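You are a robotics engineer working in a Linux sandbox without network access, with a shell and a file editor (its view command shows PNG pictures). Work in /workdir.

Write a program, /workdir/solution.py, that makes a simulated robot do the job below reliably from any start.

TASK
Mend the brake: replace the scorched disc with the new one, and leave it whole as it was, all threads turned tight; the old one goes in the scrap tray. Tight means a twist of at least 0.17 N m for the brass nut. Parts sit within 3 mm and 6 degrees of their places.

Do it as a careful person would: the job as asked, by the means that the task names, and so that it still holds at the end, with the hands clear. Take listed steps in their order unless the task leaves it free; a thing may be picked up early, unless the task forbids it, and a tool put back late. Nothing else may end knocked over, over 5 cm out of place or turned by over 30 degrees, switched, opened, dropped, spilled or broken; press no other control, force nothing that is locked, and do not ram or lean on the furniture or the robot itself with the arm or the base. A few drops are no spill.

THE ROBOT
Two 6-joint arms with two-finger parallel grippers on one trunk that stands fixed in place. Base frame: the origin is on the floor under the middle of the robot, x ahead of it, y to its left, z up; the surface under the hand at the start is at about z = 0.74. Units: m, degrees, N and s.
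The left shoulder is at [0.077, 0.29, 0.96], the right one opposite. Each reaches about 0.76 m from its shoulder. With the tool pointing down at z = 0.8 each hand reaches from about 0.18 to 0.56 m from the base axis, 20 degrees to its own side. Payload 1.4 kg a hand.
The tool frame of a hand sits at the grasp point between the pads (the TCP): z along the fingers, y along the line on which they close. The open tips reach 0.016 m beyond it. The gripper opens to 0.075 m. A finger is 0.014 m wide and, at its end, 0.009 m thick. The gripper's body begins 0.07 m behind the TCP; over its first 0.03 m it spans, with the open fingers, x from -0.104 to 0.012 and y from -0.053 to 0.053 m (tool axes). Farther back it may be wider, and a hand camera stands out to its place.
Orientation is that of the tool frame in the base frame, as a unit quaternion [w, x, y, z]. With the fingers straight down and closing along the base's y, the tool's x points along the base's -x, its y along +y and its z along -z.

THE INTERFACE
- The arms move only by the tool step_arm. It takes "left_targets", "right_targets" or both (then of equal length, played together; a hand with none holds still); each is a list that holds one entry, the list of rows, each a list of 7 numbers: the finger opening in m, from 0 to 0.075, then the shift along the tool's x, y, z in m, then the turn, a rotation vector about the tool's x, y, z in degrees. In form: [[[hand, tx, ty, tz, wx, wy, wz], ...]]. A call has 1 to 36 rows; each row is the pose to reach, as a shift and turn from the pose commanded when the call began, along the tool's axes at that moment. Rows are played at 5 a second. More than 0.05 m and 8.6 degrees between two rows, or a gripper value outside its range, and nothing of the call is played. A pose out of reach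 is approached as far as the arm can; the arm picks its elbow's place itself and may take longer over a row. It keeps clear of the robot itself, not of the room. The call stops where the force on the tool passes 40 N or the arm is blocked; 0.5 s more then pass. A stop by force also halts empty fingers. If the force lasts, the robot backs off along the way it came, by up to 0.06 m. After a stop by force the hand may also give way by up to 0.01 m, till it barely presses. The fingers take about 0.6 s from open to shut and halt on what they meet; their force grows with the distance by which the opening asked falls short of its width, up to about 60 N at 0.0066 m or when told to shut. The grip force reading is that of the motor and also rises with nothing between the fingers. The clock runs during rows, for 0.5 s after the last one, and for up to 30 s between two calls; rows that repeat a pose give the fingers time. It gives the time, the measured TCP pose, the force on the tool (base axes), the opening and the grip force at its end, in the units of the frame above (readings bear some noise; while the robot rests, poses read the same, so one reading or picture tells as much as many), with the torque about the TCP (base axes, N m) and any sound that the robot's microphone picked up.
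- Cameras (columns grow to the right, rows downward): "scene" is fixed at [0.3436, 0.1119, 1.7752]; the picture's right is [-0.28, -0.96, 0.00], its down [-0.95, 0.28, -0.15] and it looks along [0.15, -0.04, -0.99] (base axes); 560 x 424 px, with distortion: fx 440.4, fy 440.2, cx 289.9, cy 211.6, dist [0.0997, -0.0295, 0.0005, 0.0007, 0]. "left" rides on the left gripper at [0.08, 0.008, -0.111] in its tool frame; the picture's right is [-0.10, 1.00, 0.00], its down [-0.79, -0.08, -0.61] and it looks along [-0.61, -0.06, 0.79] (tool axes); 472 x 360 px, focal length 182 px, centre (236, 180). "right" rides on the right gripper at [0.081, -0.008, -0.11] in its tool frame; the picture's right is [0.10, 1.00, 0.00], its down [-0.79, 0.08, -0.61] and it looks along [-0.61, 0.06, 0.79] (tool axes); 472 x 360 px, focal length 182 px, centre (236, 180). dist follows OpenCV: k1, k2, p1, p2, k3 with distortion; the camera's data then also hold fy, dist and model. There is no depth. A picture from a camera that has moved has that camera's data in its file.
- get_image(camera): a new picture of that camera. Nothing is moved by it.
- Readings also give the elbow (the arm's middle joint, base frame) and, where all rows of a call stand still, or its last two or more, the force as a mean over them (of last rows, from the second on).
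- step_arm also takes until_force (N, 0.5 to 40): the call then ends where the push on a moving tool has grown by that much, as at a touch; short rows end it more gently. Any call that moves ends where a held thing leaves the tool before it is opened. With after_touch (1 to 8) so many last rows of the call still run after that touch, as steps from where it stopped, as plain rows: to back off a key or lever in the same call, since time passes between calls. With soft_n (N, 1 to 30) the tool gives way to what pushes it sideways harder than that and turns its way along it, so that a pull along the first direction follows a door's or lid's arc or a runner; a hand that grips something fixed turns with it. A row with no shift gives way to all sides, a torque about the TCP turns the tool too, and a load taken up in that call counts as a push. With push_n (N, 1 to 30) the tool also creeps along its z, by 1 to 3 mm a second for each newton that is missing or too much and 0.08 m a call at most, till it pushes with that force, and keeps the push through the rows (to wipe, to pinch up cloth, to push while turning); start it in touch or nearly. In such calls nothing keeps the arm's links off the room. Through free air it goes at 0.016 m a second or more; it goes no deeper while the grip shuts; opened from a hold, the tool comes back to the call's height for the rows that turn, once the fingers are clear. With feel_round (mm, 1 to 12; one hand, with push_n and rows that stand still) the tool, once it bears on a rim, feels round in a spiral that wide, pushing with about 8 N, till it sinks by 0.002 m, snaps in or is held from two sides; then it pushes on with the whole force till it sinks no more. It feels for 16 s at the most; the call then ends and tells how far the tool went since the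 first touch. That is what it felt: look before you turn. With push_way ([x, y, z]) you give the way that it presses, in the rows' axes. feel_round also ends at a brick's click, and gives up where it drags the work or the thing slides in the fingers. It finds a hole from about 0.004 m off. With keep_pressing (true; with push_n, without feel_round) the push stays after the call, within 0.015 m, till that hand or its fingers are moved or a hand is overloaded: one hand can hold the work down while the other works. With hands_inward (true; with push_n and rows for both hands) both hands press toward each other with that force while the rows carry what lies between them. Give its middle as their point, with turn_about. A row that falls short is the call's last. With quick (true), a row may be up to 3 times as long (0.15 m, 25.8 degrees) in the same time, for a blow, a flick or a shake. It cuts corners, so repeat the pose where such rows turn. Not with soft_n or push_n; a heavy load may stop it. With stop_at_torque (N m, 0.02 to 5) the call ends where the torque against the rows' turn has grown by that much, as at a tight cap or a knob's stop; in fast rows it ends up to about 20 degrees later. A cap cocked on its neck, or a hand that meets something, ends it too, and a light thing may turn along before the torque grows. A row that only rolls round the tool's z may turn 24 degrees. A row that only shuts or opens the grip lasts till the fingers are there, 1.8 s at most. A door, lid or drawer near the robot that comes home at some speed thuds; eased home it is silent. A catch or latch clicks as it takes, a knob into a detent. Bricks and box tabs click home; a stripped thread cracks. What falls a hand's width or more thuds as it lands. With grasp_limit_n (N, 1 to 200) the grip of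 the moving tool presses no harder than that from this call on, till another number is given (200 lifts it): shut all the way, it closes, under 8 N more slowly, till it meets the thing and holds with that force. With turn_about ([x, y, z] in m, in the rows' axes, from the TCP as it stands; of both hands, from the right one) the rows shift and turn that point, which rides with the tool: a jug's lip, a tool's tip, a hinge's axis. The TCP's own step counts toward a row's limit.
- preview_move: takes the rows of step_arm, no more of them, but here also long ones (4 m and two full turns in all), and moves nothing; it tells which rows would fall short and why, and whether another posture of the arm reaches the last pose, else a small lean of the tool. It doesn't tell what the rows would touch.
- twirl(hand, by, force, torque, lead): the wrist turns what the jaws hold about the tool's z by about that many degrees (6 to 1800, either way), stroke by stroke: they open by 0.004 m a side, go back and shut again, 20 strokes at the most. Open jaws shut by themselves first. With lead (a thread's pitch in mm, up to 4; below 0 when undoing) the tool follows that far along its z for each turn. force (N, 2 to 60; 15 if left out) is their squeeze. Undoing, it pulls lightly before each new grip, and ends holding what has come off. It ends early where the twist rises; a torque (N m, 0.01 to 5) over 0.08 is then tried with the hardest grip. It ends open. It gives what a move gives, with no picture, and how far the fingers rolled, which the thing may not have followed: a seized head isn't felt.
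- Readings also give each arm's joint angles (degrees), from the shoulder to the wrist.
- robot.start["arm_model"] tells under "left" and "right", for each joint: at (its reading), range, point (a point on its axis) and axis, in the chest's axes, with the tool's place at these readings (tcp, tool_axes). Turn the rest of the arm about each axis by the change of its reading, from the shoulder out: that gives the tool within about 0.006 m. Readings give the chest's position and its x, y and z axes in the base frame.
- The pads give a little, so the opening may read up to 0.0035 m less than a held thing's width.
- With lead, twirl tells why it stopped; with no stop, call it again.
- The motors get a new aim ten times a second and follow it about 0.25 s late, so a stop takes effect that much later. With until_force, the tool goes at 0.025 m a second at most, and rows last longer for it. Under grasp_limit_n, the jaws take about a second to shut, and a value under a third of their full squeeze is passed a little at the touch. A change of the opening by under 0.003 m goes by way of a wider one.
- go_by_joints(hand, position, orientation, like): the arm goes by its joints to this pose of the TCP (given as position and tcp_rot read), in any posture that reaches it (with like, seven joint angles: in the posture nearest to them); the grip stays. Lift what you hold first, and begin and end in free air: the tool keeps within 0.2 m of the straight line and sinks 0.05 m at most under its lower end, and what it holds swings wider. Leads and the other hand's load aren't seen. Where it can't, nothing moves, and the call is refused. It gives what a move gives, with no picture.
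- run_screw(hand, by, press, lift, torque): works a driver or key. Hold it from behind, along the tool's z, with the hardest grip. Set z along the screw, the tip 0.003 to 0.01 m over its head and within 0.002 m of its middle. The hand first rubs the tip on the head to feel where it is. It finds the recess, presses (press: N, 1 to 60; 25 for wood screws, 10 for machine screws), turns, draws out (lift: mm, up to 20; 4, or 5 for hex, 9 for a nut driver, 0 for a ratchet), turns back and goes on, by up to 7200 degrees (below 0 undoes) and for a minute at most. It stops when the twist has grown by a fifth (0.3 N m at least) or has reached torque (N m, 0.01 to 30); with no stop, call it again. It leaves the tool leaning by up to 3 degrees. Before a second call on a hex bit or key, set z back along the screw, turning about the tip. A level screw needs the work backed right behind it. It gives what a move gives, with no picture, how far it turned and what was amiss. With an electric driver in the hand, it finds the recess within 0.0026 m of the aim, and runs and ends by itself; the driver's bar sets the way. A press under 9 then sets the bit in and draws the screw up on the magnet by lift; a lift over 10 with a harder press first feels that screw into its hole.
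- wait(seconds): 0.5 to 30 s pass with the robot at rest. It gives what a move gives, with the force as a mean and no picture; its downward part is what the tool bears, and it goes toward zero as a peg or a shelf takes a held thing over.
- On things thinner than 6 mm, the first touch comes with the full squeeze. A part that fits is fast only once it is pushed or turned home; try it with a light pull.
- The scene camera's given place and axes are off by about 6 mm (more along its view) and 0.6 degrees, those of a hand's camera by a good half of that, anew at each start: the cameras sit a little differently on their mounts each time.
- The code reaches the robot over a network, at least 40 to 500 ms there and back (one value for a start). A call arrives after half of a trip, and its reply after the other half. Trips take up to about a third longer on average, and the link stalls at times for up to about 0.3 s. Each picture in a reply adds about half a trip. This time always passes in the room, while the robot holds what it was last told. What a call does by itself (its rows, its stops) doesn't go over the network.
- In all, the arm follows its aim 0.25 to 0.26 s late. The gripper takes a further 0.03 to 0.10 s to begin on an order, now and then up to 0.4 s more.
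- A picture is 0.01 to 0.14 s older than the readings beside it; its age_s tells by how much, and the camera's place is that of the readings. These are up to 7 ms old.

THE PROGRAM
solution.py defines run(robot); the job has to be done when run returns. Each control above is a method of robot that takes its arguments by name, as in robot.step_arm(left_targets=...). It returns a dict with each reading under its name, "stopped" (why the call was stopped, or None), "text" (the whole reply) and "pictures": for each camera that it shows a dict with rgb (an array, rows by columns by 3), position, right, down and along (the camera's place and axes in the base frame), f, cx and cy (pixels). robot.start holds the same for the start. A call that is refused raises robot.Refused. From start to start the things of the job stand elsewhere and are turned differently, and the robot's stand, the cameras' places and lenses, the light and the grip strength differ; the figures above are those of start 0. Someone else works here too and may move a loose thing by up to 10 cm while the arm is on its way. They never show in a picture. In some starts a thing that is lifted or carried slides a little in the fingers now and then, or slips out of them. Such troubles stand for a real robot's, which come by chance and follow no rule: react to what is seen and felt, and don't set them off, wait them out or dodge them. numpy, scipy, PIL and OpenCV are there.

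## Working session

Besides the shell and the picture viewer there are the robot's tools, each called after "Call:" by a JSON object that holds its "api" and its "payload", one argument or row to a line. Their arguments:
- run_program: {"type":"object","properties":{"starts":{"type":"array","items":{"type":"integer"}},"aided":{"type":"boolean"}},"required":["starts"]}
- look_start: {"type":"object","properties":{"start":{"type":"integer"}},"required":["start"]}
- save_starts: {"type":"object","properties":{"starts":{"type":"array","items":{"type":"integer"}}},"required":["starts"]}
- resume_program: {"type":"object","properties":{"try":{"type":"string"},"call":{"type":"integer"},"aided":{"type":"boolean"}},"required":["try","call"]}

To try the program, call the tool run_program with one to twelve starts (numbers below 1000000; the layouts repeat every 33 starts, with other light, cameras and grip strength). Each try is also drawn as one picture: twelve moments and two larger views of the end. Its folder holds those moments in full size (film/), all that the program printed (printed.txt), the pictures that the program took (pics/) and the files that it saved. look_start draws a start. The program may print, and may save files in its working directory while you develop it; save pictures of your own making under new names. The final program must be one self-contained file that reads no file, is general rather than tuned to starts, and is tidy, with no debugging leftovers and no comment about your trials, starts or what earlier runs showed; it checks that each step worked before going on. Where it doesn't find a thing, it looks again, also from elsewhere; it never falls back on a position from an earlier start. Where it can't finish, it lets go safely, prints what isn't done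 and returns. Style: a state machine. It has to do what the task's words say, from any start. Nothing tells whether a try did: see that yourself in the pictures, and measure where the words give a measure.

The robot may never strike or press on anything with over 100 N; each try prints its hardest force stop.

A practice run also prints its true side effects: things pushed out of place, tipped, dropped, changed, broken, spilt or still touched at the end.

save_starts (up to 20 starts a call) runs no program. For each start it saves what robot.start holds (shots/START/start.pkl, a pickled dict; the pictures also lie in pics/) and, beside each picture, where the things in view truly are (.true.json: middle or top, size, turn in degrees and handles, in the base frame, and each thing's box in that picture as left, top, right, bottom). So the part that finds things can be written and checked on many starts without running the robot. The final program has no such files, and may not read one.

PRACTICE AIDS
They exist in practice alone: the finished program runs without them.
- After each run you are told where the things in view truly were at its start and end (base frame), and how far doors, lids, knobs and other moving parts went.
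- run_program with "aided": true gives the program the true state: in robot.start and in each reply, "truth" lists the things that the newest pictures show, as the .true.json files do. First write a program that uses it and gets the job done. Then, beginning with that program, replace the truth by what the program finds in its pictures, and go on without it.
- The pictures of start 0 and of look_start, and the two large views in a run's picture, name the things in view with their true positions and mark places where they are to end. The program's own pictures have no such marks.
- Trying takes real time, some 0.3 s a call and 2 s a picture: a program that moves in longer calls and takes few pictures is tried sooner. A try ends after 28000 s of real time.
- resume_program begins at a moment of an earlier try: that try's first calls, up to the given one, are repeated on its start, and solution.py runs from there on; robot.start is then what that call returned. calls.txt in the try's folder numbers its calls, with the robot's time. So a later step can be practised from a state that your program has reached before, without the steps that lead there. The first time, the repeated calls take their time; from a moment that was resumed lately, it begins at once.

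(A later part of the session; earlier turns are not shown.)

Call:
{"api": "run_program", "payload": {
  "starts": [333,334,336,337,338,339,340,341,342,343,344,345],
  "aided": true
}}

```text
start 333: the program ran to its end; ended at 1991 s after 766 calls; force stops 0; side effects: none; picture: runs/031_start333/film.png
truly, at the start (base frame, m): new disc middle [0.395, 0.121, 0.744], turned 97.0 degrees; end plate middle [0.505, 0.06, 0.788], turned -90.0 degrees; brass nut middle [0.544, 0.06, 0.798], turned -90.0 degrees; brass nut middle [0.485, 0.094, 0.798], turned -90.0 degrees; brass nut middle [0.485, 0.026, 0.798], turned -90.0 degrees; scrap tray top [0.465, -0.078, 0.744], turned -107.0 degrees; scrap tray middle [0.465, -0.078, 0.754], turned -107.0 degrees; brake body middle [0.505, 0.06, 0.767], turned -90.0 degrees
truly, at the end (base frame, m): end plate middle [0.506, 0.061, 0.788], turned -93.0 degrees; brass nut middle [0.545, 0.059, 0.798], turned -91.0 degrees; brass nut middle [0.488, 0.095, 0.798], turned 19.0 degrees; brass nut middle [0.485, 0.027, 0.798], turned -33.0 degrees; scorched disc middle [0.466, -0.074, 0.748], turned -75.0 degrees; scrap tray top [0.465, -0.077, 0.744], turned -106.0 degrees; steel cycloid disc middle [0.434, -0.499, 0.744], turned -55.0 degrees; bronze cycloid disc middle [0.435, -0.599, 0.744], turned -75.0 degrees; output flange middle [0.535, -0.48, 0.769], turned -80.0 degrees; eccentric cam middle [0.525, -0.55, 0.744], turned 20.0 degrees; brake body middle [0.506, 0.06, 0.767], turned -92.0 degrees; eccentric cam middle [0.525, -0.61, 0.744], turned -50.0 degrees
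calibrate: the brake is not in sight
The brake is mended.

start 334: the program ran to its end; ended at 1715 s after 651 calls; force stops 0; side effects: none; picture: runs/031_start334/film.png
truly, at the start (base frame, m): new disc middle [0.475, 0.186, 0.744], turned 154.0 degrees; end plate middle [0.505, 0.06, 0.788], turned -90.0 degrees; brass nut middle [0.544, 0.06, 0.798], turned -90.0 degrees; brass nut middle [0.486, 0.094, 0.798], turned -90.0 degrees; brass nut middle [0.486, 0.026, 0.798], turned -90.0 degrees; scrap tray top [0.516, -0.119, 0.744], turned -113.0 degrees; scrap tray middle [0.516, -0.119, 0.754], turned -113.0 degrees; brake body middle [0.505, 0.06, 0.767], turned -90.0 degrees
truly, at the end (base frame, m): end plate middle [0.505, 0.061, 0.788], turned -92.0 degrees; brass nut middle [0.544, 0.06, 0.798], turned -59.0 degrees; brass nut middle [0.486, 0.095, 0.798], turned -17.0 degrees; brass nut middle [0.484, 0.028, 0.798], turned 20.0 degrees; scorched disc middle [0.517, -0.115, 0.748], turned -74.0 degrees; scrap tray top [0.516, -0.119, 0.744], turned -113.0 degrees; steel cycloid disc middle [0.434, -0.499, 0.744], turned -55.0 degrees; bronze cycloid disc middle [0.434, -0.599, 0.744], turned -75.0 degrees; output flange middle [0.535, -0.48, 0.769], turned -80.0 degrees; brake body middle [0.505, 0.061, 0.767], turned -91.0 degrees; eccentric cam middle [0.525, -0.55, 0.744], turned 20.0 degrees; eccentric cam middle [0.525, -0.61, 0.744], turned -50.0 degrees
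The brake is mended.

start 336: the program ran to its end; ended at 1722 s after 700 calls; force stops 0; side effects: none; picture: runs/031_start336/film.png
truly, at the start (base frame, m): new disc middle [0.618, -0.083, 0.744], turned 139.0 degrees; end plate middle [0.505, 0.11, 0.788], turned -90.0 degrees; brass nut middle [0.544, 0.11, 0.798], turned -90.0 degrees; brass nut middle [0.486, 0.144, 0.798], turned -90.0 degrees; brass nut middle [0.486, 0.076, 0.798], turned -90.0 degrees; scrap tray top [0.444, -0.05, 0.744], turned 25.0 degrees; scrap tray middle [0.444, -0.05, 0.754], turned 25.0 degrees; brake body middle [0.505, 0.11, 0.767], turned -90.0 degrees
truly, at the end (base frame, m): end plate middle [0.506, 0.111, 0.788], turned -92.0 degrees; brass nut middle [0.545, 0.109, 0.798], turned -53.0 degrees; brass nut middle [0.487, 0.145, 0.798], turned 11.0 degrees; brass nut middle [0.485, 0.077, 0.798], turned -125.0 degrees; scorched disc middle [0.446, -0.047, 0.748], turned -72.0 degrees; scrap tray top [0.444, -0.05, 0.744], turned 25.0 degrees; steel cycloid disc middle [0.434, -0.449, 0.744], turned -55.0 degrees; bronze cycloid disc middle [0.435, -0.549, 0.744], turned -75.0 degrees; output flange middle [0.535, -0.43, 0.769], turned -80.0 degrees; brake body middle [0.506, 0.11, 0.767], turned -92.0 degrees; eccentric cam middle [0.525, -0.5, 0.744], turned 20.0 degrees; eccentric cam middle [0.525, -0.56, 0.744], turned -50.0 degrees
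truly, parts that move: door lever turns from 0 (shut) to 40 (open) degrees: -0 at the start, -0 to -0 on the way, -0 at the end
The brake is mended.

start 337: the program ran to its end; ended at 1877 s after 741 calls; force stops 0; side effects: none; picture: runs/031_start337/film.png
truly, at the start (base frame, m): new disc middle [0.431, -0.027, 0.744], turned 50.0 degrees; end plate middle [0.505, 0.11, 0.788], turned -90.0 degrees; brass nut middle [0.544, 0.11, 0.798], turned -90.0 degrees; brass nut middle [0.486, 0.144, 0.798], turned -90.0 degrees; brass nut middle [0.486, 0.076, 0.798], turned -90.0 degrees; scrap tray top [0.528, -0.162, 0.744], turned 162.0 degrees; brake body middle [0.505, 0.11, 0.767], turned -90.0 degrees; scrap tray middle [0.528, -0.162, 0.754], turned 162.0 degrees
truly, at the end (base frame, m): end plate middle [0.506, 0.109, 0.788], turned -91.0 degrees; brass nut middle [0.545, 0.109, 0.798], turned 13.0 degrees; brass nut middle [0.487, 0.144, 0.798], turned 23.0 degrees; brass nut middle [0.486, 0.076, 0.798], turned -168.0 degrees; scorched disc middle [0.525, -0.161, 0.748], turned -97.0 degrees; scrap tray top [0.528, -0.162, 0.744], turned 162.0 degrees; steel cycloid disc middle [0.434, -0.449, 0.744], turned -55.0 degrees; bronze cycloid disc middle [0.435, -0.549, 0.744], turned -75.0 degrees; output flange middle [0.535, -0.43, 0.769], turned -80.0 degrees; eccentric cam middle [0.525, -0.5, 0.744], turned 20.0 degrees; brake body middle [0.506, 0.11, 0.767], turned -91.0 degrees; eccentric cam middle [0.525, -0.56, 0.744], turned -50.0 degrees
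truly, parts that move: door lever turns from 0 (shut) to 40 (open) degrees: -0 at the start, -0 to -0 on the way, -0 at the end
The brake is mended.

start 338: the program ran to its end; ended at 2141 s after 880 calls; force stops 0; side effects: none; picture: runs/031_start338/film.png
truly, at the start (base frame, m): new disc middle [0.477, -0.109, 0.744], turned 61.0 degrees; end plate middle [0.505, 0.06, 0.788], turned -90.0 degrees; brass nut middle [0.544, 0.06, 0.798], turned -90.0 degrees; brass nut middle [0.486, 0.094, 0.798], turned -90.0 degrees; brass nut middle [0.486, 0.026, 0.798], turned -90.0 degrees; scrap tray top [0.57, -0.242, 0.744], turned -64.0 degrees; brake body middle [0.505, 0.06, 0.767], turned -90.0 degrees; scrap tray middle [0.57, -0.242, 0.754], turned -64.0 degrees; door lever middle [0.139, 0.522, 1.021], turned to -0.0 degrees (shut 0.0, open 40.0)
truly, at the end (base frame, m): end plate middle [0.506, 0.06, 0.788], turned -92.0 degrees; brass nut middle [0.545, 0.059, 0.798], turned 6.0 degrees; brass nut middle [0.487, 0.094, 0.798], turned 10.0 degrees; brass nut middle [0.485, 0.027, 0.798], turned 99.0 degrees; scorched disc middle [0.569, -0.242, 0.748], turned -110.0 degrees; scrap tray top [0.57, -0.242, 0.744], turned -64.0 degrees; door lever middle [0.139, 0.522, 1.021], turned to -0.0 degrees (shut 0.0, open 40.0); steel cycloid disc middle [0.434, -0.499, 0.744], turned -55.0 degrees; bronze cycloid disc middle [0.434, -0.599, 0.744], turned -75.0 degrees; output flange middle [0.535, -0.48, 0.769], turned -80.0 degrees; eccentric cam middle [0.525, -0.55, 0.744], turned 20.0 degrees; eccentric cam middle [0.525, -0.61, 0.744], turned -50.0 degrees; brake body middle [0.506, 0.06, 0.767], turned -92.0 degrees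; scrap tray middle [0.57, -0.242, 0.754], turned -64.0 degrees; door middle [-0.15, 0.522, 0.999], turned to 0.0 degrees (shut 0.0, open 100.0)
truly, parts that move: door lever turns from 0 (shut) to 40 (open) degrees: -0 at the start, -0 to -0 on the way, -0 at the end; door turns from 0 (shut) to 100 (open) degrees: 0 at the start, 0 to 0 on the way, 0 at the end
unscrew: the left arm was stopped: stopped in row 14 (left hand): the held thing left the tool; the commanded pose is now the measured one
fit: the left arm was stopped: stopped in row 10 (left hand): the held thing left the tool; the commanded pose is now the measured one
The brake is mended.

start 339: the program ran to its end; ended at 1510 s after 634 calls; force stops 0; side effects: none; picture: runs/031_start339/film.png
truly, at the start (base frame, m): new disc middle [0.405, 0.21, 0.744], turned 159.0 degrees; end plate middle [0.505, 0.21, 0.788], turned -90.0 degrees; brass nut middle [0.544, 0.21, 0.798], turned -90.0 degrees; brass nut middle [0.486, 0.244, 0.798], turned -90.0 degrees; brass nut middle [0.486, 0.176, 0.798], turned -90.0 degrees; scrap tray top [0.432, -0.054, 0.744], turned -92.0 degrees; scrap tray middle [0.432, -0.054, 0.754], turned -92.0 degrees; brake body middle [0.505, 0.21, 0.767], turned -90.0 degrees; steel cycloid disc middle [0.434, -0.349, 0.744], turned -55.0 degrees
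truly, at the end (base frame, m): end plate middle [0.504, 0.211, 0.788], turned -91.0 degrees; brass nut middle [0.544, 0.21, 0.798], turned 19.0 degrees; brass nut middle [0.486, 0.244, 0.798], turned 5.0 degrees; brass nut middle [0.484, 0.177, 0.798], turned -107.0 degrees; scorched disc middle [0.435, -0.051, 0.748], turned -78.0 degrees; scrap tray top [0.432, -0.054, 0.744], turned -92.0 degrees; bronze cycloid disc middle [0.435, -0.449, 0.744], turned -75.0 degrees; steel cycloid disc middle [0.434, -0.349, 0.744], turned -55.0 degrees; brake body middle [0.505, 0.21, 0.767], turned -91.0 degrees; eccentric cam middle [0.525, -0.4, 0.744], turned 20.0 degrees; eccentric cam middle [0.525, -0.46, 0.744], turned -50.0 degrees; output flange middle [0.535, -0.33, 0.769], turned -80.0 degrees; reducer base middle [0.495, -0.6, 0.761], turned -90.0 degrees; scrap tray middle [0.432, -0.054, 0.754], turned -92.0 degrees
The brake is mended.

start 340: the program ran to its end; ended at 1447 s after 602 calls; force stops 0; side effects: none; picture: runs/031_start340/film.png
truly, at the start (base frame, m): new disc middle [0.348, 0.017, 0.744], turned -86.0 degrees; end plate middle [0.455, 0.16, 0.788], turned -90.0 degrees; brass nut middle [0.494, 0.16, 0.798], turned -90.0 degrees; brass nut middle [0.436, 0.194, 0.798], turned -90.0 degrees; brass nut middle [0.436, 0.126, 0.798], turned -90.0 degrees; scrap tray top [0.397, -0.13, 0.744], turned -55.0 degrees; scrap tray middle [0.397, -0.13, 0.754], turned -55.0 degrees; brake body middle [0.455, 0.16, 0.767], turned -90.0 degrees; steel cycloid disc middle [0.384, -0.399, 0.744], turned -55.0 degrees; output flange middle [0.485, -0.38, 0.769], turned -80.0 degrees
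truly, at the end (base frame, m): end plate middle [0.455, 0.161, 0.788], turned -92.0 degrees; brass nut middle [0.494, 0.159, 0.798], turned -26.0 degrees; brass nut middle [0.436, 0.195, 0.798], turned 22.0 degrees; brass nut middle [0.434, 0.127, 0.798], turned -15.0 degrees; scorched disc middle [0.397, -0.129, 0.748], turned -86.0 degrees; scrap tray top [0.397, -0.131, 0.744], turned -55.0 degrees; steel cycloid disc middle [0.384, -0.399, 0.744], turned -55.0 degrees; bronze cycloid disc middle [0.385, -0.499, 0.744], turned -75.0 degrees; brake body middle [0.455, 0.16, 0.767], turned -92.0 degrees; output flange middle [0.485, -0.38, 0.769], turned -80.0 degrees; eccentric cam middle [0.475, -0.45, 0.744], turned 20.0 degrees; eccentric cam middle [0.475, -0.51, 0.744], turned -50.0 degrees; reducer base middle [0.445, -0.65, 0.761], turned -90.0 degrees; scrap tray middle [0.397, -0.131, 0.754], turned -55.0 degrees; reducer cover middle [0.59, -0.47, 0.75], turned -86.0 degrees
The brake is mended.

start 341: the program ran to its end; ended at 1562 s after 623 calls; force stops 0; side effects: none; picture: runs/031_start341/film.png
truly, at the start (base frame, m): new disc middle [0.407, -0.028, 0.744], turned 148.0 degrees; end plate middle [0.505, 0.11, 0.788], turned -90.0 degrees; brass nut middle [0.544, 0.11, 0.798], turned -90.0 degrees; brass nut middle [0.486, 0.144, 0.798], turned -90.0 degrees; brass nut middle [0.486, 0.076, 0.798], turned -90.0 degrees; scrap tray top [0.556, -0.088, 0.744], turned -119.0 degrees; brake body middle [0.505, 0.11, 0.767], turned -90.0 degrees; scrap tray middle [0.556, -0.088, 0.754], turned -119.0 degrees; steel cycloid disc middle [0.434, -0.449, 0.744], turned -55.0 degrees; output flange middle [0.535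, -0.43, 0.769], turned -80.0 degrees
truly, at the end (base frame, m): end plate middle [0.503, 0.112, 0.788], turned -94.0 degrees; brass nut middle [0.542, 0.109, 0.798], turned -65.0 degrees; brass nut middle [0.486, 0.146, 0.798], turned -1.0 degrees; brass nut middle [0.481, 0.079, 0.798], turned 21.0 degrees; scorched disc middle [0.558, -0.085, 0.748], turned -71.0 degrees; scrap tray top [0.557, -0.087, 0.744], turned -120.0 degrees; steel cycloid disc middle [0.434, -0.449, 0.744], turned -55.0 degrees; bronze cycloid disc middle [0.435, -0.549, 0.744], turned -75.0 degrees; brake body middle [0.503, 0.112, 0.767], turned -94.0 degrees; output flange middle [0.535, -0.43, 0.769], turned -80.0 degrees; eccentric cam middle [0.525, -0.5, 0.744], turned 20.0 degrees; eccentric cam middle [0.525, -0.56, 0.744], turned -50.0 degrees
The brake is mended.

start 342: the program ran to its end; ended at 1567 s after 685 calls; force stops 0; side effects: none; picture: runs/031_start342/film.png
truly, at the start (base frame, m): new disc middle [0.465, 0.043, 0.744], turned -37.0 degrees; end plate middle [0.405, 0.16, 0.788], turned -90.0 degrees; brass nut middle [0.444, 0.16, 0.798], turned -90.0 degrees; brass nut middle [0.386, 0.194, 0.798], turned -90.0 degrees; brass nut middle [0.386, 0.126, 0.798], turned -90.0 degrees; scrap tray top [0.512, -0.101, 0.744], turned -88.0 degrees; brake body middle [0.405, 0.16, 0.767], turned -90.0 degrees; scrap tray middle [0.512, -0.101, 0.754], turned -88.0 degrees; brake leaflet middle [0.707, 0.139, 0.873], turned -87.0 degrees; steel cycloid disc middle [0.334, -0.399, 0.744], turned -55.0 degrees; output flange middle [0.435, -0.38, 0.769], turned -80.0 degrees
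truly, at the end (base frame, m): end plate middle [0.405, 0.16, 0.788], turned -90.0 degrees; brass nut middle [0.444, 0.16, 0.798], turned 16.0 degrees; brass nut middle [0.385, 0.194, 0.798], turned -117.0 degrees; brass nut middle [0.386, 0.126, 0.798], turned 17.0 degrees; scorched disc middle [0.514, -0.094, 0.748], turned -71.0 degrees; scrap tray top [0.513, -0.098, 0.744], turned -88.0 degrees; steel cycloid disc middle [0.334, -0.399, 0.744], turned -55.0 degrees; bronze cycloid disc middle [0.335, -0.499, 0.744], turned -75.0 degrees; brake body middle [0.405, 0.16, 0.767], turned -90.0 degrees; output flange middle [0.435, -0.38, 0.769], turned -80.0 degrees; eccentric cam middle [0.425, -0.45, 0.744], turned 20.0 degrees; eccentric cam middle [0.425, -0.51, 0.744], turned -50.0 degrees; reducer base middle [0.395, -0.65, 0.761], turned -90.0 degrees; door lever middle [0.039, 0.622, 1.021], turned to -0.0 degrees (shut 0.0, open 40.0); reducer cover middle [0.54, -0.47, 0.75], turned -86.0 degrees; ball bearing middle [0.525, -0.61, 0.745], turned 180.0 degrees
truly, parts that move: door lever turns from 0 (shut) to 40 (open) degrees: -0 at the start, -0 to -0 on the way, -0 at the end
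unscrew: the left arm was stopped: stopped in row 21 (left hand): the held thing left the tool; the commanded pose is now the measured one
fit: the left arm was stopped: stopped in row 9 (left hand): the held thing left the tool; the commanded pose is now the measured one
The brake is mended.

start 343: the program ran to its end; ended at 1882 s after 754 calls; force stops 0; side effects: none; picture: runs/031_start343/film.png
truly, at the start (base frame, m): new disc middle [0.446, 0.166, 0.744], turned -5.0 degrees; end plate middle [0.555, 0.16, 0.788], turned -90.0 degrees; brass nut middle [0.594, 0.16, 0.798], turned -90.0 degrees; brass nut middle [0.536, 0.194, 0.798], turned -90.0 degrees; brass nut middle [0.536, 0.126, 0.798], turned -90.0 degrees; scrap tray top [0.498, -0.026, 0.744], turned 106.0 degrees; scrap tray middle [0.498, -0.026, 0.754], turned 106.0 degrees; brake body middle [0.555, 0.16, 0.767], turned -90.0 degrees
truly, at the end (base frame, m): end plate middle [0.552, 0.173, 0.788], turned -73.0 degrees; brass nut middle [0.589, 0.184, 0.798], turned -43.0 degrees; brass nut middle [0.523, 0.2, 0.798], turned 18.0 degrees; brass nut middle [0.543, 0.135, 0.798], turned -13.0 degrees; scorched disc middle [0.498, -0.024, 0.748], turned -66.0 degrees; scrap tray top [0.498, -0.026, 0.744], turned 106.0 degrees; steel cycloid disc middle [0.484, -0.399, 0.744], turned -55.0 degrees; bronze cycloid disc middle [0.485, -0.499, 0.744], turned -75.0 degrees; brake body middle [0.552, 0.173, 0.767], turned -73.0 degrees; output flange middle [0.585, -0.38, 0.769], turned -80.0 degrees; eccentric cam middle [0.575, -0.45, 0.744], turned 20.0 degrees; eccentric cam middle [0.575, -0.51, 0.744], turned -50.0 degrees
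tighten: a nut did not come tight
tighten: a nut did not come tight
The brake is mended.

start 344: the program ran to its end; ended at 1443 s after 628 calls; force stops 0; side effects: none; picture: runs/031_start344/film.png
truly, at the start (base frame, m): new disc middle [0.423, 0.061, 0.744], turned -16.0 degrees; end plate middle [0.405, 0.16, 0.788], turned -90.0 degrees; brass nut middle [0.444, 0.16, 0.798], turned -90.0 degrees; brass nut middle [0.386, 0.194, 0.798], turned -90.0 degrees; brass nut middle [0.386, 0.126, 0.798], turned -90.0 degrees; scrap tray top [0.401, -0.108, 0.744], turned -148.0 degrees; brake body middle [0.405, 0.16, 0.767], turned -90.0 degrees; scrap tray middle [0.401, -0.108, 0.754], turned -148.0 degrees; brake leaflet middle [0.721, 0.246, 0.873], turned -78.0 degrees; steel cycloid disc middle [0.334, -0.399, 0.744], turned -55.0 degrees; output flange middle [0.435, -0.38, 0.769], turned -80.0 degrees
truly, at the end (base frame, m): end plate middle [0.404, 0.161, 0.788], turned -91.0 degrees; brass nut middle [0.444, 0.16, 0.798], turned 16.0 degrees; brass nut middle [0.386, 0.194, 0.798], turned 16.0 degrees; brass nut middle [0.385, 0.127, 0.798], turned 15.0 degrees; scorched disc middle [0.4, -0.107, 0.748], turned -83.0 degrees; scrap tray top [0.401, -0.108, 0.744], turned -148.0 degrees; steel cycloid disc middle [0.334, -0.399, 0.744], turned -55.0 degrees; bronze cycloid disc middle [0.335, -0.499, 0.744], turned -75.0 degrees; output flange middle [0.435, -0.38, 0.769], turned -80.0 degrees; brake body middle [0.405, 0.16, 0.767], turned -91.0 degrees; eccentric cam middle [0.425, -0.45, 0.744], turned 20.0 degrees; eccentric cam middle [0.425, -0.51, 0.744], turned -50.0 degrees; reducer base middle [0.395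, -0.65, 0.761], turned -90.0 degrees; reducer cover middle [0.54, -0.47, 0.75], turned -86.0 degrees; door lever middle [0.039, 0.622, 1.021], turned to -0.0 degrees (shut 0.0, open 40.0); ball bearing middle [0.525, -0.61, 0.745], turned 180.0 degrees
truly, parts that move: door lever turns from 0 (shut) to 40 (open) degrees: -0 at the start, -0 to -0 on the way, -0 at the end
take_off: the left arm was stopped: stopped in row 10 (left hand): the held thing left the tool; the commanded pose is now the measured one
The brake is mended.

start 345: the program ran to its end; ended at 1471 s after 648 calls; force stops 0; side effects: none; picture: runs/031_start345/film.png
truly, at the start (base frame, m): new disc middle [0.283, 0.126, 0.744], turned -157.0 degrees; end plate middle [0.405, 0.16, 0.788], turned -90.0 degrees; brass nut middle [0.444, 0.16, 0.798], turned -90.0 degrees; brass nut middle [0.386, 0.194, 0.798], turned -90.0 degrees; brass nut middle [0.386, 0.126, 0.798], turned -90.0 degrees; scrap tray top [0.371, -0.053, 0.744], turned -69.0 degrees; scrap tray middle [0.371, -0.053, 0.754], turned -69.0 degrees; brake body middle [0.405, 0.16, 0.767], turned -90.0 degrees
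truly, at the end (base frame, m): end plate middle [0.405, 0.161, 0.788], turned -90.0 degrees; brass nut middle [0.444, 0.161, 0.798], turned -71.0 degrees; brass nut middle [0.385, 0.194, 0.798], turned -17.0 degrees; brass nut middle [0.385, 0.127, 0.798], turned 19.0 degrees; scorched disc middle [0.374, -0.052, 0.748], turned -79.0 degrees; scrap tray top [0.371, -0.053, 0.744], turned -69.0 degrees; steel cycloid disc middle [0.334, -0.399, 0.744], turned -55.0 degrees; bronze cycloid disc middle [0.335, -0.499, 0.744], turned -75.0 degrees; brake body middle [0.405, 0.161, 0.767], turned -90.0 degrees; output flange middle [0.435, -0.38, 0.769], turned -80.0 degrees; eccentric cam middle [0.425, -0.45, 0.744], turned 20.0 degrees; eccentric cam middle [0.425, -0.51, 0.744], turned -50.0 degrees; reducer base middle [0.395, -0.65, 0.761], turned -90.0 degrees; reducer cover middle [0.54, -0.47, 0.75], turned -86.0 degrees; ball bearing middle [0.525, -0.61, 0.745], turned 180.0 degrees; scrap tray middle [0.371, -0.053, 0.754], turned -69.0 degrees
The brake is mended.
```

```bash
cd /workdir; grep -n "=====" runs/031_start343/dev.txt | tail -14; cat dev/seg.sh
```

```text
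720:504 ===== start nut real 1980
753:528 ===== run_down nut real 2022
820:576 ===== start nut real 2219
853:600 ===== run_down nut real 2259
929:651 ===== tighten nut real 2518
956:673 ===== run_down nut real 2570
969:681 ===== tighten nut real 2593
998:705 ===== run_down nut real 2645
1012:713 ===== tighten nut real 2663
1029:726 ===== tighten nut real 2683
1044:737 ===== tighten nut real 2699
1060:749 ===== check_tray scorched disc real 2716
1065:751 ===== inspect brake real 2719
1071:753 ===== finish brake real 2721
#!/bin/sh
# seg.sh run from to
awk -v a=$2 -v b=$3 '$1>=a && $1<=b' /workdir/runs/$1/dev.txt | sed 's/  */ /g; s/\[ /[/g; s/ \]/]/g; s/ t [0-9.]* l / /; s/held-gripped/hg/' | cut -c1-${4:-190}
```

```bash
cd /workdir; head -50 runs/031_start333/dev.txt | cut -c1-200
```

```text
-1 ===== calibrate brake real 1
1 rest<use t 4.8 r [ 219.3 -416.6  979.4] y-35 [-4.2 -2.  -1.6 -0.5  1.   0.2] F [-2.1, 2.5, -1.7] Mz -0.05 op 0.0751 0.0 
2 overviews<<genexpr> t 7.8 l [367.8 129.7 975. ] y-5 [ 0.  -0.5 -1.9  0.   0.1  0.3] F [-4.5, 3.6, -2.8] Mz -0.01 op 0.0751 0.1 
3    truth D 395 121 744 y97 | P 505 60 788 y-90 | N 544 60 798 y-90 | N 485 94 798 y-90 | N 485 26 798 y-90 | B 505 60 767 y-90 | T 465 -78 754 y-107
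3  discover brake False q 0.36 None
4 overviews<<genexpr> t 17.7 l [338.6 279.8 976.1] y5 [-0.8 -0.1 -0.2  0.2  0.6 -0.1] F [4.0, -1.2, 1.0] Mz 0.05 op 0.0751 0.1 
5  discover brake False q 0.35 None
6 overviews<<genexpr> t 28.2 l [268.  120.8 975.6] y-20 [-2.5  1.  -0.6  0.2  0.4 -0.1] F [-3.4, 2.5, -1.4] Mz -0.05 op 0.0751 0.0 
7  discover brake False q 0.42 None
8 overviews<<genexpr> t 39.0 l [329.   32.4 975.5] y-35 [ 1.3  0.8 -1.5  0.2  0.   0.1] F [-2.4, 4.7, -2.8] Mz 0.05 op 0.0751 0.1 
9  discover brake False q 0.44 None
9 !!!!! calibrate: the brake is not in sight
10 withdraw<recover t 46.9 l [329.5  32.  975.9] y-35 [ 0.5 -0.4  0.5 -0.1 -0.1 -0.2] F [-2.3, 2.1, -1.7] Mz -0.02 op 0.0751 0.0 
10 ===== calibrate brake real 90
11 overviews<<genexpr> t 49.9 l [368.6 132.1 976.5] y-5 [ 0.8  1.9 -0.3  0.2 -0.2 -0.1] F [3.9, -2.1, 1.0] Mz -0.05 op 0.0751 0.0 
12  discover brake False q 0.36 None
13 overviews<<genexpr> t 58.5 l [339.3 280.3 975.8] y5 [-0.2  0.3 -0.4  0.   0.1  0.1] F [4.9, -0.4, 1.3] Mz 0.05 op 0.0751 0.0 
14  discover brake False q 0.28 None
15 overviews<<genexpr> t 66.1 l [268.5 120.3 976.2] y-20 [-2.   0.5  0.   0.1  0.3  0.2] F [-2.6, 2.9, -1.9] Mz -0.05 op 0.0751 0.0 
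16  discover brake True q 0.71 490.1 62.0 740.0 y-0.7 t0.0
17 calibrate_on<calibrate t 72.6 l [488.1  63.3 911.8] y-29 [ 1.9 -0.9 -1.3 -0.2  0.  -0.1] F [-6.9, 4.2, -2.0] Mz 0.05 op 0.0751 0.1 
18  cal 1 q [0.39 0.73 0.73 0.36 0.41 0.42 0.73 0.73] miss 0.00 511.2 63.5 740.0 y-1.0 t0.0 off [ 0.  -0.1 -0.1 -0.8  1.1 -0.5] sag 0.8 play 0.14
19 calibrate_on<calibrate t 77.7 l [506.5  65.8 869.2] y-28 [-0.8  0.2 -3.9  0.1  0.6 -0.1] F [-5.7, 2.6, -1.0] Mz 0.0 op 0.0751 0.2 
20  cal 2 q [0.71 0.71] miss 0.32 511.0 62.7 740.0 y-1.9 t0.0 off [-0.   0.1 -0.2 -0.8  0.8 -1.5] sag -0.0 play 0.14
21 calibrate_on<calibrate t 81.7 l [509.   67.3 857.3] y-78 [-1.  -0.3 -0.9  0.1  0.2 -0.3] F [-7.5, 2.6, -0.6] Mz 0.03 op 0.0751 0.0 
22  cal 3 q [0.7 0.7] miss 0.38 510.9 63.7 740.0 y0.1 t0.0 off [ 0.   0.1 -0.2 -0.7  1.4  0.5] sag 0.4 play 0.14
23 calibrate_on<calibrate t 85.3 l [495.1  77.2 858.4] y-117 [ 0.8  0.7  0.4 -0.  -0.1  0.3] F [7.8, -3.8, 0.5] Mz 0.03 op 0.0751 0.1 
24  cal 4 q [0.69 0.69] miss 0.39 510.7 63.4 740.0 y-0.3 t0.0 off [ 0.   0.1 -0.2 -0.7  1.3  0.2] sag 0.8 play 0.16
25 calibrate_on<calibrate t 90.6 l [505.6  67.4 858.1] y-28 [ 1.   0.7 -0.   0.1  0.1 -0.1] F [6.2, -2.4, 0.2] Mz -0.03 op 0.0751 0.1 
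26  cal 5 q [0.7 0.7] miss 0.44 509.9 63.8 740.0 y0.1 t0.0 off [-0.  -0.2  0.4 -1.   1.3  0.6] sag 0.6 play 0.14
27 calibrate_on<calibrate t 94.7 l [504.8  62.1 857.8] y22 [-0.6  0.2 -0.4 -0.1  0.1  0. ] F [-6.5, 4.3, -0.5] Mz 0.0 op 0.0751 0.0 
28  cal 6 q [0.68 0.68] miss 0.53 509.8 63.6 740.0 y0.1 t0.0 off [-0.  -0.2  0.4 -1.   1.2  0.5] sag 0.6 play 0.15
29 calibrate_on<calibrate t 98.3 l [488.9  69.6 858. ] y62 [-0.9 -0.3 -0.   0.1  0.2 -0.1] F [6.3, -4.1, 0.4] Mz -0.02 op 0.0751 0.1 
30  cal 7 q [0.71 0.71] miss 0.58 509.7 63.3 740.0 y-0.0 t0.0 off [-0.  -0.2  0.4 -1.1  1.1  0.3] sag 0.4 play 0.16
30 ===== map brake real 163
31 overviews<map t 103.1 l [367.  154.9 977.1] y-21 [-1.   0.3  0.3  0.1  0.2 -0.2] F [3.2, -1.9, 2.8] Mz 0.03 op 0.0751 0.0 
33 overviews<map t 106.7 l [338.8 303.1 976.3] y-11 [-0.6 -0.8  0.1 -0.   0.1 -0.2] F [4.1, -0.5, 1.5] Mz 0.04 op 0.0751 0.1 
35 overviews<map t 110.3 l [267.9 144.8 976.1] y-36 [-2.6  1.3 -0.1  0.2 -0.   0.1] F [-3.2, 3.4, -1.6] Mz -0.01 op 0.0751 0.1 
37 overviews<map t 113.5 l [328.9  56.4 976.7] y-50 [ 0.6  0.4 -0.3  0.1 -0.1  0.4] F [-3.6, 3.5, -1.4] Mz 0.08 op 0.0751 0.1 
38  discover scrap tray True q 0.89 466.1 -73.7 740.0 y-16.8 t0.0
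38  discover new disc True q 0.90 392.7 126.0 740.0 y5.0 t0.0
38 ===== unscrew nut real 184
39 stand_round<undo t 120.0 l [492.4  35.6 841.6] y-107 [ 0.6  0.8 -1.8  0.3 -0.1 -0.1] F [-4.1, 2.2, 1.1] Mz 0.03 op 0.0439 0.1 
40  see brake ok q [0.67] 509.2 62.3 740.1 y-0.4 t0.3
40  sits nut q 0.67 rise 0.1 tilt 0.0 count 0.0
41 stand_round<undo t 122.0 l [492.2  34.1 818. ] y-107 [ 0.8  0.  -0.7  0.  -0.   0. ] F [-1.2, 1.2, 1.9] Mz -0.03 op 0.0439 0.1 
42  see brake ok q [0.65] 508.9 61.9 740.2 y-0.3 t0.4
42  sits nut q 0.66 rise 0.0 tilt 0.0 count 0.0
43 seize<stroke t 123.7 l [491.   34.9 817. ] y-107 [-0.2  1.2 -1.9  0.2  0.2  0.1] F [6.5, -2.8, 10.3] Mz -0.12 op 0.0221 49.8 
44 stroke<undo t 126.5 l [489.   34.9 818.8] y-77 [ 0.7  1.2 -0.2 -0.1  0.   0.2] F [1.5, -0.2, -3.5] Mz -0.04 op 0.0221 50.1 
```

```bash
cd /workdir; dev/seg.sh 031_start343 640 738 175
```

```text
640 stroke<run_down [540.7 146.2 818.8] y-99 [-0.4 -2.3 0.6 -0.2 0.1 -0.4] F [-9.6, 1.3, -0.5] Mz 0.09 op 0.0227 25.7 
641 stand_round<run_down [538.4 135.2 818.7] y62 [1.4 -1.2 -0. 0. 0. 0.2] F [-7.8, 4.2, 0.0] Mz -0.03 op 0.0436 0.0 
642 truth N 544 135 800 y67 | T 498 -26 754 y106
642 see brake ok q [0.67] 548.5 181.3 741.0 y18.2 t0.8
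642 sits nut q 0.74 rise 1.1 tilt 0.0 count 1.1
643 seize<stroke [536.7 135.8 817.4] y62 [-0.9 -0.8 -1.5 0.2 0.2 -0.2] F [4.9, -3.9, 10.2] Mz 0.03 op 0.0229 31.4 
645 stroke<run_down [540.8 146.9 817.1] y-99 [-0.8 -1.9 -1.4 -0.2 0.5 -0.5] F [-10.1, 0.5, -2.1] Mz 0.07 op 0.0228 31.3 
646 stand_round<run_down [537.9 137.1 818.4] y61 [0.4 0.5 -0.5 0. -0. -0.1] F [-7.2, 3.5, 0.1] Mz -0.03 op 0.044 0.1 
647 truth N 589 186 798 y-29 | N 544 135 799 y-91
647 see brake ok q [0.67] 548.4 181.4 740.9 y18.2 t0.9
647 sits nut q 0.73 rise 0.7 tilt 0.0 count 0.7
648 seize<stroke [536.8 137. 816.8] y62 [-0.7 0.4 -2. 0.4 0.6 0.1] F [-5.8, 3.5, 12.3] Mz -0.03 op 0.0227 31.6 
649 >> step_arm stopped in row 7 (left hand): the torque grew by the amount asked; the commanded pose is now the measured one
649 stroke<run_down [535.5 137.8 818.8] y35 [-6.1 -11. 0.4 0.1 -1. 133.8] F [-5.7, 2.6, -2.0] Mz -0.08 op 0.0225 30.6 
650 grip<leave<run_down [534.9 137.5 820.6] y37 F [-6.4, 3.7, -0.3] Mz -0.03 op 0.0445 0.0 
651 withdraw<leave [533.8 137.8 842.] y38 [-1.1 0.3 -2.5 0.1 1.1 0.9] F [-1.2, 0.8, -1.6] Mz -0.02 op 0.0445 0.0 
651 ===== tighten nut real 2518
652 stand_round<tighten [534.4 140. 841.5] y19 [0. -0.4 -2.3 -0.5 -0.2 1.9] F [-0.8, -1.0, 0.7] Mz 0.07 op 0.0445 0.1 
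653 truth N 523 199 798 y23 | N 544 135 799 y-116 | O 498 -24 748 y-66 | B 552 174 767 y-72
653 see brake ok q [0.65] 548.9 180.4 740.2 y18.5 t0.4
653 sits nut q 0.71 rise 0.1 tilt 0.0 count 0.0
654 stand_round<tighten [534.2 140.2 816.8] y17 [-0.5 0.4 -1.6 0.1 0. 0.2] F [-1.2, 1.8, 1.0] Mz 0.03 op 0.0445 0.0 
655 see brake ok q [0.62] 548.2 179.5 740.4 y18.7 t0.3
655 sits nut q 0.70 rise 0.2 tilt 0.0 count 0.0
656 tighten<tighten [535.1 140. 818.9] y7 [1. -0.2 0.3 -0.1 -0.4 0.2] F [6.2, -2.2, -0.8] Mz 0.04 op 0.0445 0.0 
657 seize<tighten [532.1 141.1 814.1] y7 [-1.9 1. -4.5 0.3 0.5 -0.2] F [-2.5, 0.1, 14.7] Mz 0.04 op 0.0224 53.1 
658 tighten<tighten [532.7 141.1 815.2] y2 [-1.3 0.4 -3.4 0.4 -0.1 0.2] F [4.5, -2.6, 12.2] Mz 0.09 op 0.0221 53.1 
659 tighten<tighten [532.7 141.4 815.3] y-3 [-1.4 0.1 -3.3 0.4 -0. 0.3] F [3.1, -1.5, 11.3] Mz 0.1 op 0.0221 52.9 
660 tighten<tighten [532.6 142.3 815.2] y-8 [-1.4 0.4 -3.4 0.4 0. 0.2] F [4.6, -3.0, 12.3] Mz 0.05 op 0.0221 53.2 
661 tighten<tighten [532.7 142.7 815.1] y-13 [-1.5 0.3 -3.5 0.4 -0.1 0.3] F [3.9, -2.4, 11.5] Mz 0.08 op 0.0221 53.2 
662 tighten<tighten [532.6 143.7 814.9] y-18 [-1.7 0.7 -3.8 0.3 -0. -0.2] F [2.5, -1.7, 10.6] Mz 0.06 op 0.0221 53.5 
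663 tighten<tighten [532.6 143.7 813.8] y-23 [-1.9 0.2 -4.8 0.5 0.4 0.3] F [-4.2, 0.6, 14.9] Mz 0.07 op 0.0221 53.1 
664 tighten<tighten [533.2 144. 813.9] y-28 [-1.6 -0. -4.7 0.7 0.7 0.3] F [-4.0, 0.9, 13.7] Mz 0.1 op 0.0221 53.0 
665 tighten<tighten [533.2 144.8 813.6] y-33 [-1.9 0.3 -5. 0.7 0.8 0.1] F [-4.1, 1.1, 14.9] Mz 0.11 op 0.0221 53.3 
666 tighten<tighten [533.5 145.2 813.7] y-38 [-2. 0.2 -4.9 0.6 0.8 -0.3] F [-4.6, 0.7, 14.0] Mz 0.06 op 0.0221 52.6 
667 tighten<tighten [533.9 145.4 813.5] y-43 [-1.9 0. -5.1 0.5 0.5 -0.2] F [-5.4, 0.7, 14.1] Mz 0.1 op 0.0221 52.5 
668 tighten<tighten [534.7 145.8 813.6] y-48 [-1.5 0. -5. 0.6 0.8 -0.2] F [-5.1, 0.6, 14.1] Mz 0.12 op 0.0221 52.9 
669 tighten<tighten [535.1 146.2 813.6] y-53 [-1.6 0. -5. 0.6 0.8 -0.2] F [-4.5, 1.4, 16.2] Mz 0.07 op 0.0221 53.1 
670 ease<tighten [536.9 145.3 816.6] y-53 [1.9 -0.8 3. -0.2 -0.5 -0.] F [-5.0, -0.5, 4.1] Mz 0.07 op 0.0221 52.9 
671 grip<leave<tighten [535.4 146.2 813.4] y-53 F [-4.8, 0.4, 3.4] Mz 0.06 op 0.0442 0.1 
672 withdraw<leave [536.9 146. 846.2] y-53 [1.4 -0.2 1.4 -0.1 -0.4 0.] F [-0.4, 0.5, -1.4] Mz 0.0 op 0.0442 0.0 
672 !!!!! tighten: a nut did not come tight
673 withdraw<recover [537.1 146. 846.8] y-53 [0.2 0.1 0.6 0. 0. 0.] F [-1.6, -0.6, -2.3] Mz 0.0 op 0.0442 0.0 
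673 ===== run_down nut real 2570
674 stand_round<run_down [535.7 136.8 840.6] y62 [-1.8 1.6 -3. -0. 0.1 0.2] F [-1.0, 1.7, 0.7] Mz -0.02 op 0.0442 0.1 
675 truth N 544 135 799 y-175
675 see brake ok q [0.67] 549.0 182.2 740.7 y18.1 t1.1
675 sits nut q 0.72 rise 0.5 tilt 0.0 count 0.6
676 stand_round<run_down [537.6 136.4 816.6] y61 [-0.2 -0.8 -1.8 0. 0.1 -0.2] F [0.1, -0.1, 1.9] Mz 0.05 op 0.0442 0.0 
677 see brake ok q [0.65] 548.8 182.0 740.7 y18.0 t1.1
677 sits nut q 0.71 rise 0.6 tilt 0.0 count 0.6
678 seize<stroke [536.3 136.7 812.1] y61 [-1.5 -0.3 -6.4 -0. 0.1 -0.4] F [6.4, -4.4, 10.5] Mz 0.07 op 0.0225 30.9 
679 >> step_arm stopped in row 15 (left hand): the torque grew by the amount asked; the commanded pose is now the measured one
679 stroke<run_down [532.6 139.9 812.] y-3 [-9.2 -9.2 -5.9 0. -0. 95.5] F [-1.5, 0.2, 0.7] Mz -0.29 op 0.0224 31.1 
680 grip<leave<run_down [533.2 131.8 813.1] y-1 F [-3.1, 0.1, -1.0] Mz -0.11 op 0.0436 0.2 
681 withdraw<leave [532.7 133.9 841.8] y0 [-0.5 2.1 -2.7 0.4 0.7 1.5] F [-1.7, -0.2, -2.6] Mz -0.04 op 0.0436 0.2 
681 ===== tighten nut real 2593
682 stand_round<tighten [534.5 141.9 838.7] y20 [-0.2 1.1 -4.7 -0.1 -0. 2.9] F [1.4, -0.5, 1.3] Mz -0.09 op 0.0436 0.2 
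683 truth D 552 173 774 y-10 | P 552 173 788 y-73 | N 589 185 798 y-30 | N 523 200 798 y22 | N 543 135 799 y122 | B 552 173 767 y-73
683 see brake ok q [0.63] 548.8 180.1 740.2 y17.2 t0.7
683 sits nut q 0.69 rise -0.0 tilt 0.0 count 0.0
684 stand_round<tighten [533.8 140.5 819.1] y17 [0.2 1. 0.9 0.3 0. 0.2] F [0.2, 0.3, 1.5] Mz 0.04 op 0.0436 0.0 
685 see brake ok q [0.65] 548.1 178.8 740.3 y17.1 t0.3
685 sits nut q 0.74 rise -0.0 tilt 0.0 count 0.0
686 tighten<tighten [532.2 139.5 819.1] y7 [-0.7 -0.2 0.6 0.1 0.3 -0.] F [4.9, -3.4, -1.1] Mz 0.03 op 0.0436 0.0 
687 seize<tighten [529.9 140. 816.] y6 [-3. 0.4 -2.6 0.2 0.7 -0.5] F [4.1, -3.7, 10.7] Mz 0.08 op 0.0221 53.3 
688 tighten<tighten [529.9 140.7 815.8] y2 [-3. 0.5 -2.7 0.6 0.5 0.2] F [3.9, -3.4, 12.3] Mz 0.08 op 0.0226 53.3 
689 tighten<tighten [529.7 141.6 815.5] y-3 [-3.1 0.8 -3.1 0.7 0.7 0.1] F [1.7, -2.2, 10.4] Mz 0.04 op 0.0226 53.4 
690 tighten<tighten [529.7 142. 815.4] y-8 [-3.2 0.6 -3.2 0.6 0.6 0.2] F [1.1, -1.4, 10.6] Mz 0.1 op 0.0226 53.2 
691 tighten<tighten [530.1 142.7 815.3] y-13 [-2.9 0.8 -3.2 0.7 0.6 0.5] F [2.6, -2.5, 11.5] Mz 0.06 op 0.0226 53.0 
692 tighten<tighten [530.3 143.7 815.2] y-18 [-2.9 1.2 -3.3 0.7 0.5 -0.1] F [1.5, -1.8, 11.3] Mz 0.05 op 0.0226 53.4 
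693 tighten<tighten [529.7 144.7 815.2] y-23 [-3.7 1.7 -3.3 0.7 0.7 0.1] F [-2.5, 0.4, 7.7] Mz 0.08 op 0.0226 53.2 
694 tighten<tighten [530.5 145. 814.1] y-28 [-3.1 1.5 -4.4 0.8 1.2 -0.1] F [-4.8, 0.8, 15.1] Mz 0.05 op 0.0226 52.9 
695 tighten<tighten [530.8 145.5 814.1] y-33 [-3.1 1.5 -4.5 0.9 1. 0.1] F [-4.5, -0.4, 14.5] Mz 0.1 op 0.0226 53.3 
696 tighten<tighten [531.1 146. 814.] y-38 [-3.1 1.5 -4.5 0.9 0.9 0.2] F [-4.4, 0.6, 13.7] Mz 0.05 op 0.0226 53.3 
697 tighten<tighten [531.7 146.5 814.] y-43 [-2.9 1.6 -4.5 0.8 1. -0.1] F [-4.1, 1.7, 15.2] Mz 0.11 op 0.0226 52.9 
698 tighten<tighten [532.5 146.7 813.9] y-48 [-2.6 1.4 -4.6 0.8 1.1 -0.1] F [-5.9, 1.2, 14.9] Mz 0.07 op 0.022 53.1 
699 tighten<tighten [532.6 147.4 813.6] y-53 [-2.8 1.8 -4.9 0.5 0.9 -0.] F [-5.5, -0.1, 14.9] Mz 0.08 op 0.022 53.0 
700 ease<tighten [534.6 147. 816.7] y-53 [2. -0.4 3. -0.3 -0.5 -0.1] F [-3.5, -0.7, 4.3] Mz 0.02 op 0.022 53.2 
701 grip<leave<tighten [533. 147.8 813.5] y-53 F [-2.6, -0.1, 3.5] Mz 0.02 op 0.0439 0.1 
702 withdraw<leave [534.9 147.4 845.8] y-53 [1.9 -0.4 1.1 -0.1 -0.2 0.] F [1.5, -0.8, -1.3] Mz 0.01 op 0.0444 0.1 
702 !!!!! tighten: a nut did not come tight
703 withdraw<recover [534.6 147.5 845.8] y-53 [-0.3 0.1 0. 0. 0. -0.1] F [0.6, 0.3, -2.0] Mz 0.02 op 0.0444 0.0 
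704 limber<recover [557.6 152.9 873.5] y-50 [-0.9 -0.9 -1.1 0.2 0.3 -0.2] F [-0.3, 0.2, -1.9] Mz 0.0 op 0.0444 0.0 
705 limber<recover [536.6 149.1 846.1] y-53 [2. 1.6 0.3 -0. -0. 0.2] F [0.4, 0.2, 2.4] Mz 0.02 op 0.0444 0.0 
705 ===== run_down nut real 2645
706 stand_round<run_down [533.2 139.5 835.3] y57 [-3.7 2.7 -8.1 0.5 1.2 -0.1] F [-3.3, 0.5, -0.5] Mz -0.04 op 0.0444 0.1 
707 truth N 543 135 799 y63
707 see brake ok q [0.68] 549.2 181.9 740.4 y16.7 t1.3
707 sits nut q 0.72 rise 0.4 tilt 0.0 count 0.6
708 stand_round<run_down [537.6 139.1 818.] y56 [0. 0.2 0.2 -0.1 0.1 -0.2] F [-1.2, -0.7, 1.6] Mz 0.04 op 0.0444 0.2 
709 truth T 498 -26 754 y106
709 see brake ok q [0.69] 548.7 180.8 740.0 y16.7 t1.1
709 sits nut q 0.70 rise 0.4 tilt 0.0 count 0.6
710 seize<stroke [537.1 139.4 815.1] y56 [-0.1 1.4 -2.5 -0. -0.1 0.1] F [4.8, -1.1, 8.7] Mz -0.08 op 0.023 30.9 
711 >> step_arm stopped in row 14 (left hand): the torque grew by the amount asked; the commanded pose is now the measured one
711 stroke<run_down [536.6 140.6 815.6] y-8 [-3.3 -5.5 -1.5 -0.2 -0.4 85.8] F [-1.1, 1.0, 2.6] Mz -0.13 op 0.0229 30.3 
712 grip<leave<run_down [536.7 139.9 815.9] y-7 F [-2.7, 1.6, -1.0] Mz -0.02 op 0.0437 0.0 
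713 withdraw<leave [535.7 140.9 842.5] y-7 [-0.9 0.9 -2.9 0.1 0.5 0.3] F [0.5, 0.0, -1.4] Mz -0.02 op 0.0437 0.0 
713 ===== tighten nut real 2663
714 stand_round<tighten [534.3 139.5 841.] y18 [-0.1 -0.6 -1.6 0. 0.5 1.3] F [-2.4, 2.0, 0.7] Mz -0.04 op 0.0437 0.1 
715 truth D 552 173 774 y-11 | N 543 135 798 y0
715 see brake ok q [0.68] 549.1 180.2 740.3 y16.9 t0.7
715 sits nut q 0.74 rise -0.3 tilt 0.0 count 0.0
716 stand_round<tighten [535.7 139.1 815.6] y17 [1. -0.8 -2.6 0.1 0.2 -0.1] F [0.9, -1.3, 1.4] Mz 0.04 op 0.0437 0.0 
717 see brake ok q [0.65] 548.7 179.0 740.1 y16.8 t0.5
717 sits nut q 0.72 rise -0.1 tilt 0.0 count 0.0
718 trim<stand_round [535.9 138.8 817.2] y17 [1.4 -0.2 -1.1 -0.1 0. 0.3] F [5.0, -1.6, -0.7] Mz 0.0 op 0.0437 0.0 
719 tighten<tighten [533. 140.6 816.9] y7 [-1.3 0.7 -1.4 0.3 0.4 -0.2] F [6.2, -3.4, -0.1] Mz 0.04 op 0.0437 0.0 
720 seize<tighten [531.7 140.5 813.9] y6 [-2.7 0.6 -4.3 0.1 0.2 -0.2] F [3.6, -1.9, 11.3] Mz 0.07 op 0.0226 52.9 
721 tighten<tighten [531.5 141. 813.8] y2 [-2.7 0.6 -4.5 0. 0.2 0.6] F [4.9, -3.2, 12.1] Mz 0.2 op 0.0226 52.6 
722 tighten<tighten [531.7 141.4 813.8] y-2 [-2.6 0.5 -4.5 0. 0.4 1.6] F [3.2, -2.9, 11.5] Mz 0.3 op 0.0226 52.9 
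723 tighten<tighten [531.4 141.9 813.7] y-7 [-2.9 0.5 -4.5 -0. 0.4 1.7] F [4.8, -2.5, 12.5] Mz 0.37 op 0.0226 52.6 
724 ease<tighten [532.7 141.8 815.3] y-7 [1.3 -0. 1.5 -0.1 -0.4 0.] F [1.5, -1.2, 4.5] Mz 0.08 op 0.0226 53.3 
725 grip<leave<tighten [531.4 142.9 813.7] y-7 F [1.5, -3.4, 3.9] Mz 0.03 op 0.0438 0.0 
726 withdraw<leave [530.7 143.2 847.1] y-7 [-0.7 0.3 2.1 -0.1 0.1 0.] F [-1.4, 0.0, -1.9] Mz 0.02 op 0.0438 0.0 
726 ===== tighten nut real 2683
727 stand_round<tighten [515.7 204.8 840.4] y24 [-1.4 0.9 -3. 0.1 0.3 0.3] F [-3.0, 0.4, 1.8] Mz -0.07 op 0.0438 0.0 
728 truth N 543 135 798 y-13
728 see brake ok q [0.7] 548.4 180.0 739.0 y16.7 t0.6
728 sits nut q 0.70 rise -0.0 tilt 0.0 count 0.0
729 stand_round<tighten [516.6 204.2 817.5] y23 [0.1 -0.6 0.3 -0.1 0.1 0.1] F [1.0, -0.3, 1.5] Mz 0.04 op 0.0438 0.2 
730 see brake ok q [0.65] 547.9 178.9 739.2 y16.2 t0.5
730 sits nut q 0.68 rise -0.1 tilt 0.0 count 0.0
731 tighten<tighten [516.5 205.4 815.5] y14 [0.4 0.7 -1.8 -0.1 -0.1 0.3] F [6.7, -1.2, -0.5] Mz 0.08 op 0.0438 0.0 
732 seize<tighten [515.3 205.7 813.3] y14 [-0.9 1. -4. 0.2 0.2 0.1] F [-0.1, 0.9, 6.7] Mz -0.1 op 0.0226 53.0 
733 tighten<tighten [514.9 205.6 812.8] y10 [-1.2 0.6 -4.4 0.2 0.1 1.6] F [4.3, -1.5, 12.3] Mz 0.28 op 0.0225 53.5 
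734 tighten<tighten [514.8 205.7 812.6] y5 [-1.3 0.4 -4.7 0.1 0.2 1.9] F [2.1, -1.5, 11.2] Mz 0.38 op 0.0222 53.0 
735 ease<tighten [515.4 205.4 813.7] y5 [0.6 -0.3 1.2 -0.1 -0.2 -0.1] F [-1.1, 0.6, 4.8] Mz 0.12 op 0.0222 53.0 
736 grip<leave<tighten [513.5 205.6 811.1] y5 F [-0.7, 0.7, 1.9] Mz 0.03 op 0.0444 0.0 
737 withdraw<leave [512.7 205.9 846.8] y5 [-0.8 0.2 1.1 0. 0. 0.] F [-0.7, 1.2, -2.0] Mz 0.0 op 0.0444 0.1 
737 ===== tighten nut real 2699
738 stand_round<tighten [575.1 186.5 838.9] y23 [-3.3 -0.1 -3.8 0. 0.9 -0.] F [-2.4, 1.0, 1.9] Mz -0.06 op 0.0444 0.1 
```

```bash
cd /workdir; grep "see brake" runs/031_start343/dev.txt | sed 's/  */ /g' | awk '{y=$(NF-1); sub("y","",y); if (NR==1 || (y-p>2.0 || p-y>2.0)) {print; p=y}}' | cut -c1-150; grep -o "^[0-9]* .*B [0-9]* [0-9]* [0-9]* y[-0-9]*" runs/031_start343/dev.txt | sed 's/truth.*B /B /' | tr '\n' ';' | sed 's/  */ /g'; echo; grep "=====" runs/031_start343/dev.txt | cut -d' ' -f1,3 | tr '\n' ';'
```

```text
27 see brake ok q [0.67] 549.7 163.6 739.5 y-0.5 t0.8
434 see brake ok q [0.56] 551.0 168.2 741.1 y2.1 t0.9
443 see brake ok q [0.56] 549.9 172.5 741.0 y8.0 t1.0
454 see brake ok q [0.55] 548.9 176.8 741.0 y12.9 t1.1
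481 see brake ok q [0.56] 548.6 180.9 740.7 y18.6 t1.1
730 see brake ok q [0.65] 547.9 178.9 739.2 y16.2 t0.5
3 B 555 160 767 y-90;56 B 555 159 767 y-90;96 B 555 159 767 y-90;124 B 555 160 767 y-90;168 B 555 160 767 y-90;218 B 555 160 767 y-90;256 B 555 160 767 y-90;308 B 555 160 767 y-90;352 B 555 160 767 y-90;402 B 555 160 767 y-90;421 B 555 160 767 y-89;428 B 555 161 767 y-89;434 B 555 161 767 y-88;443 B 554 166 767 y-82;454 B 553 169 767 y-77;460 B 553 170 767 y-76;481 B 552 173 767 y-71;496 B 552 173 767 y-72;506 B 552 174 767 y-72;562 B 552 174 767 y-72;610 B 552 174 767 y-72;653 B 552 174 767 y-72;683 B 552 173 767 y-73;
-1 calibrate;17 map;25 unscrew;102 unscrew;166 unscrew;266 take_off;286 take_off;308 scrap;329 fit;350 fit;375 fit;400 start;422 run_down;504 start;528 run_down;576 start;600 run_down;651 tighten;673 run_down;681 tighten;705 run_down;713 tighten;726 tighten;737 tighten;749 check_tray;751 inspect;753 finish;
```

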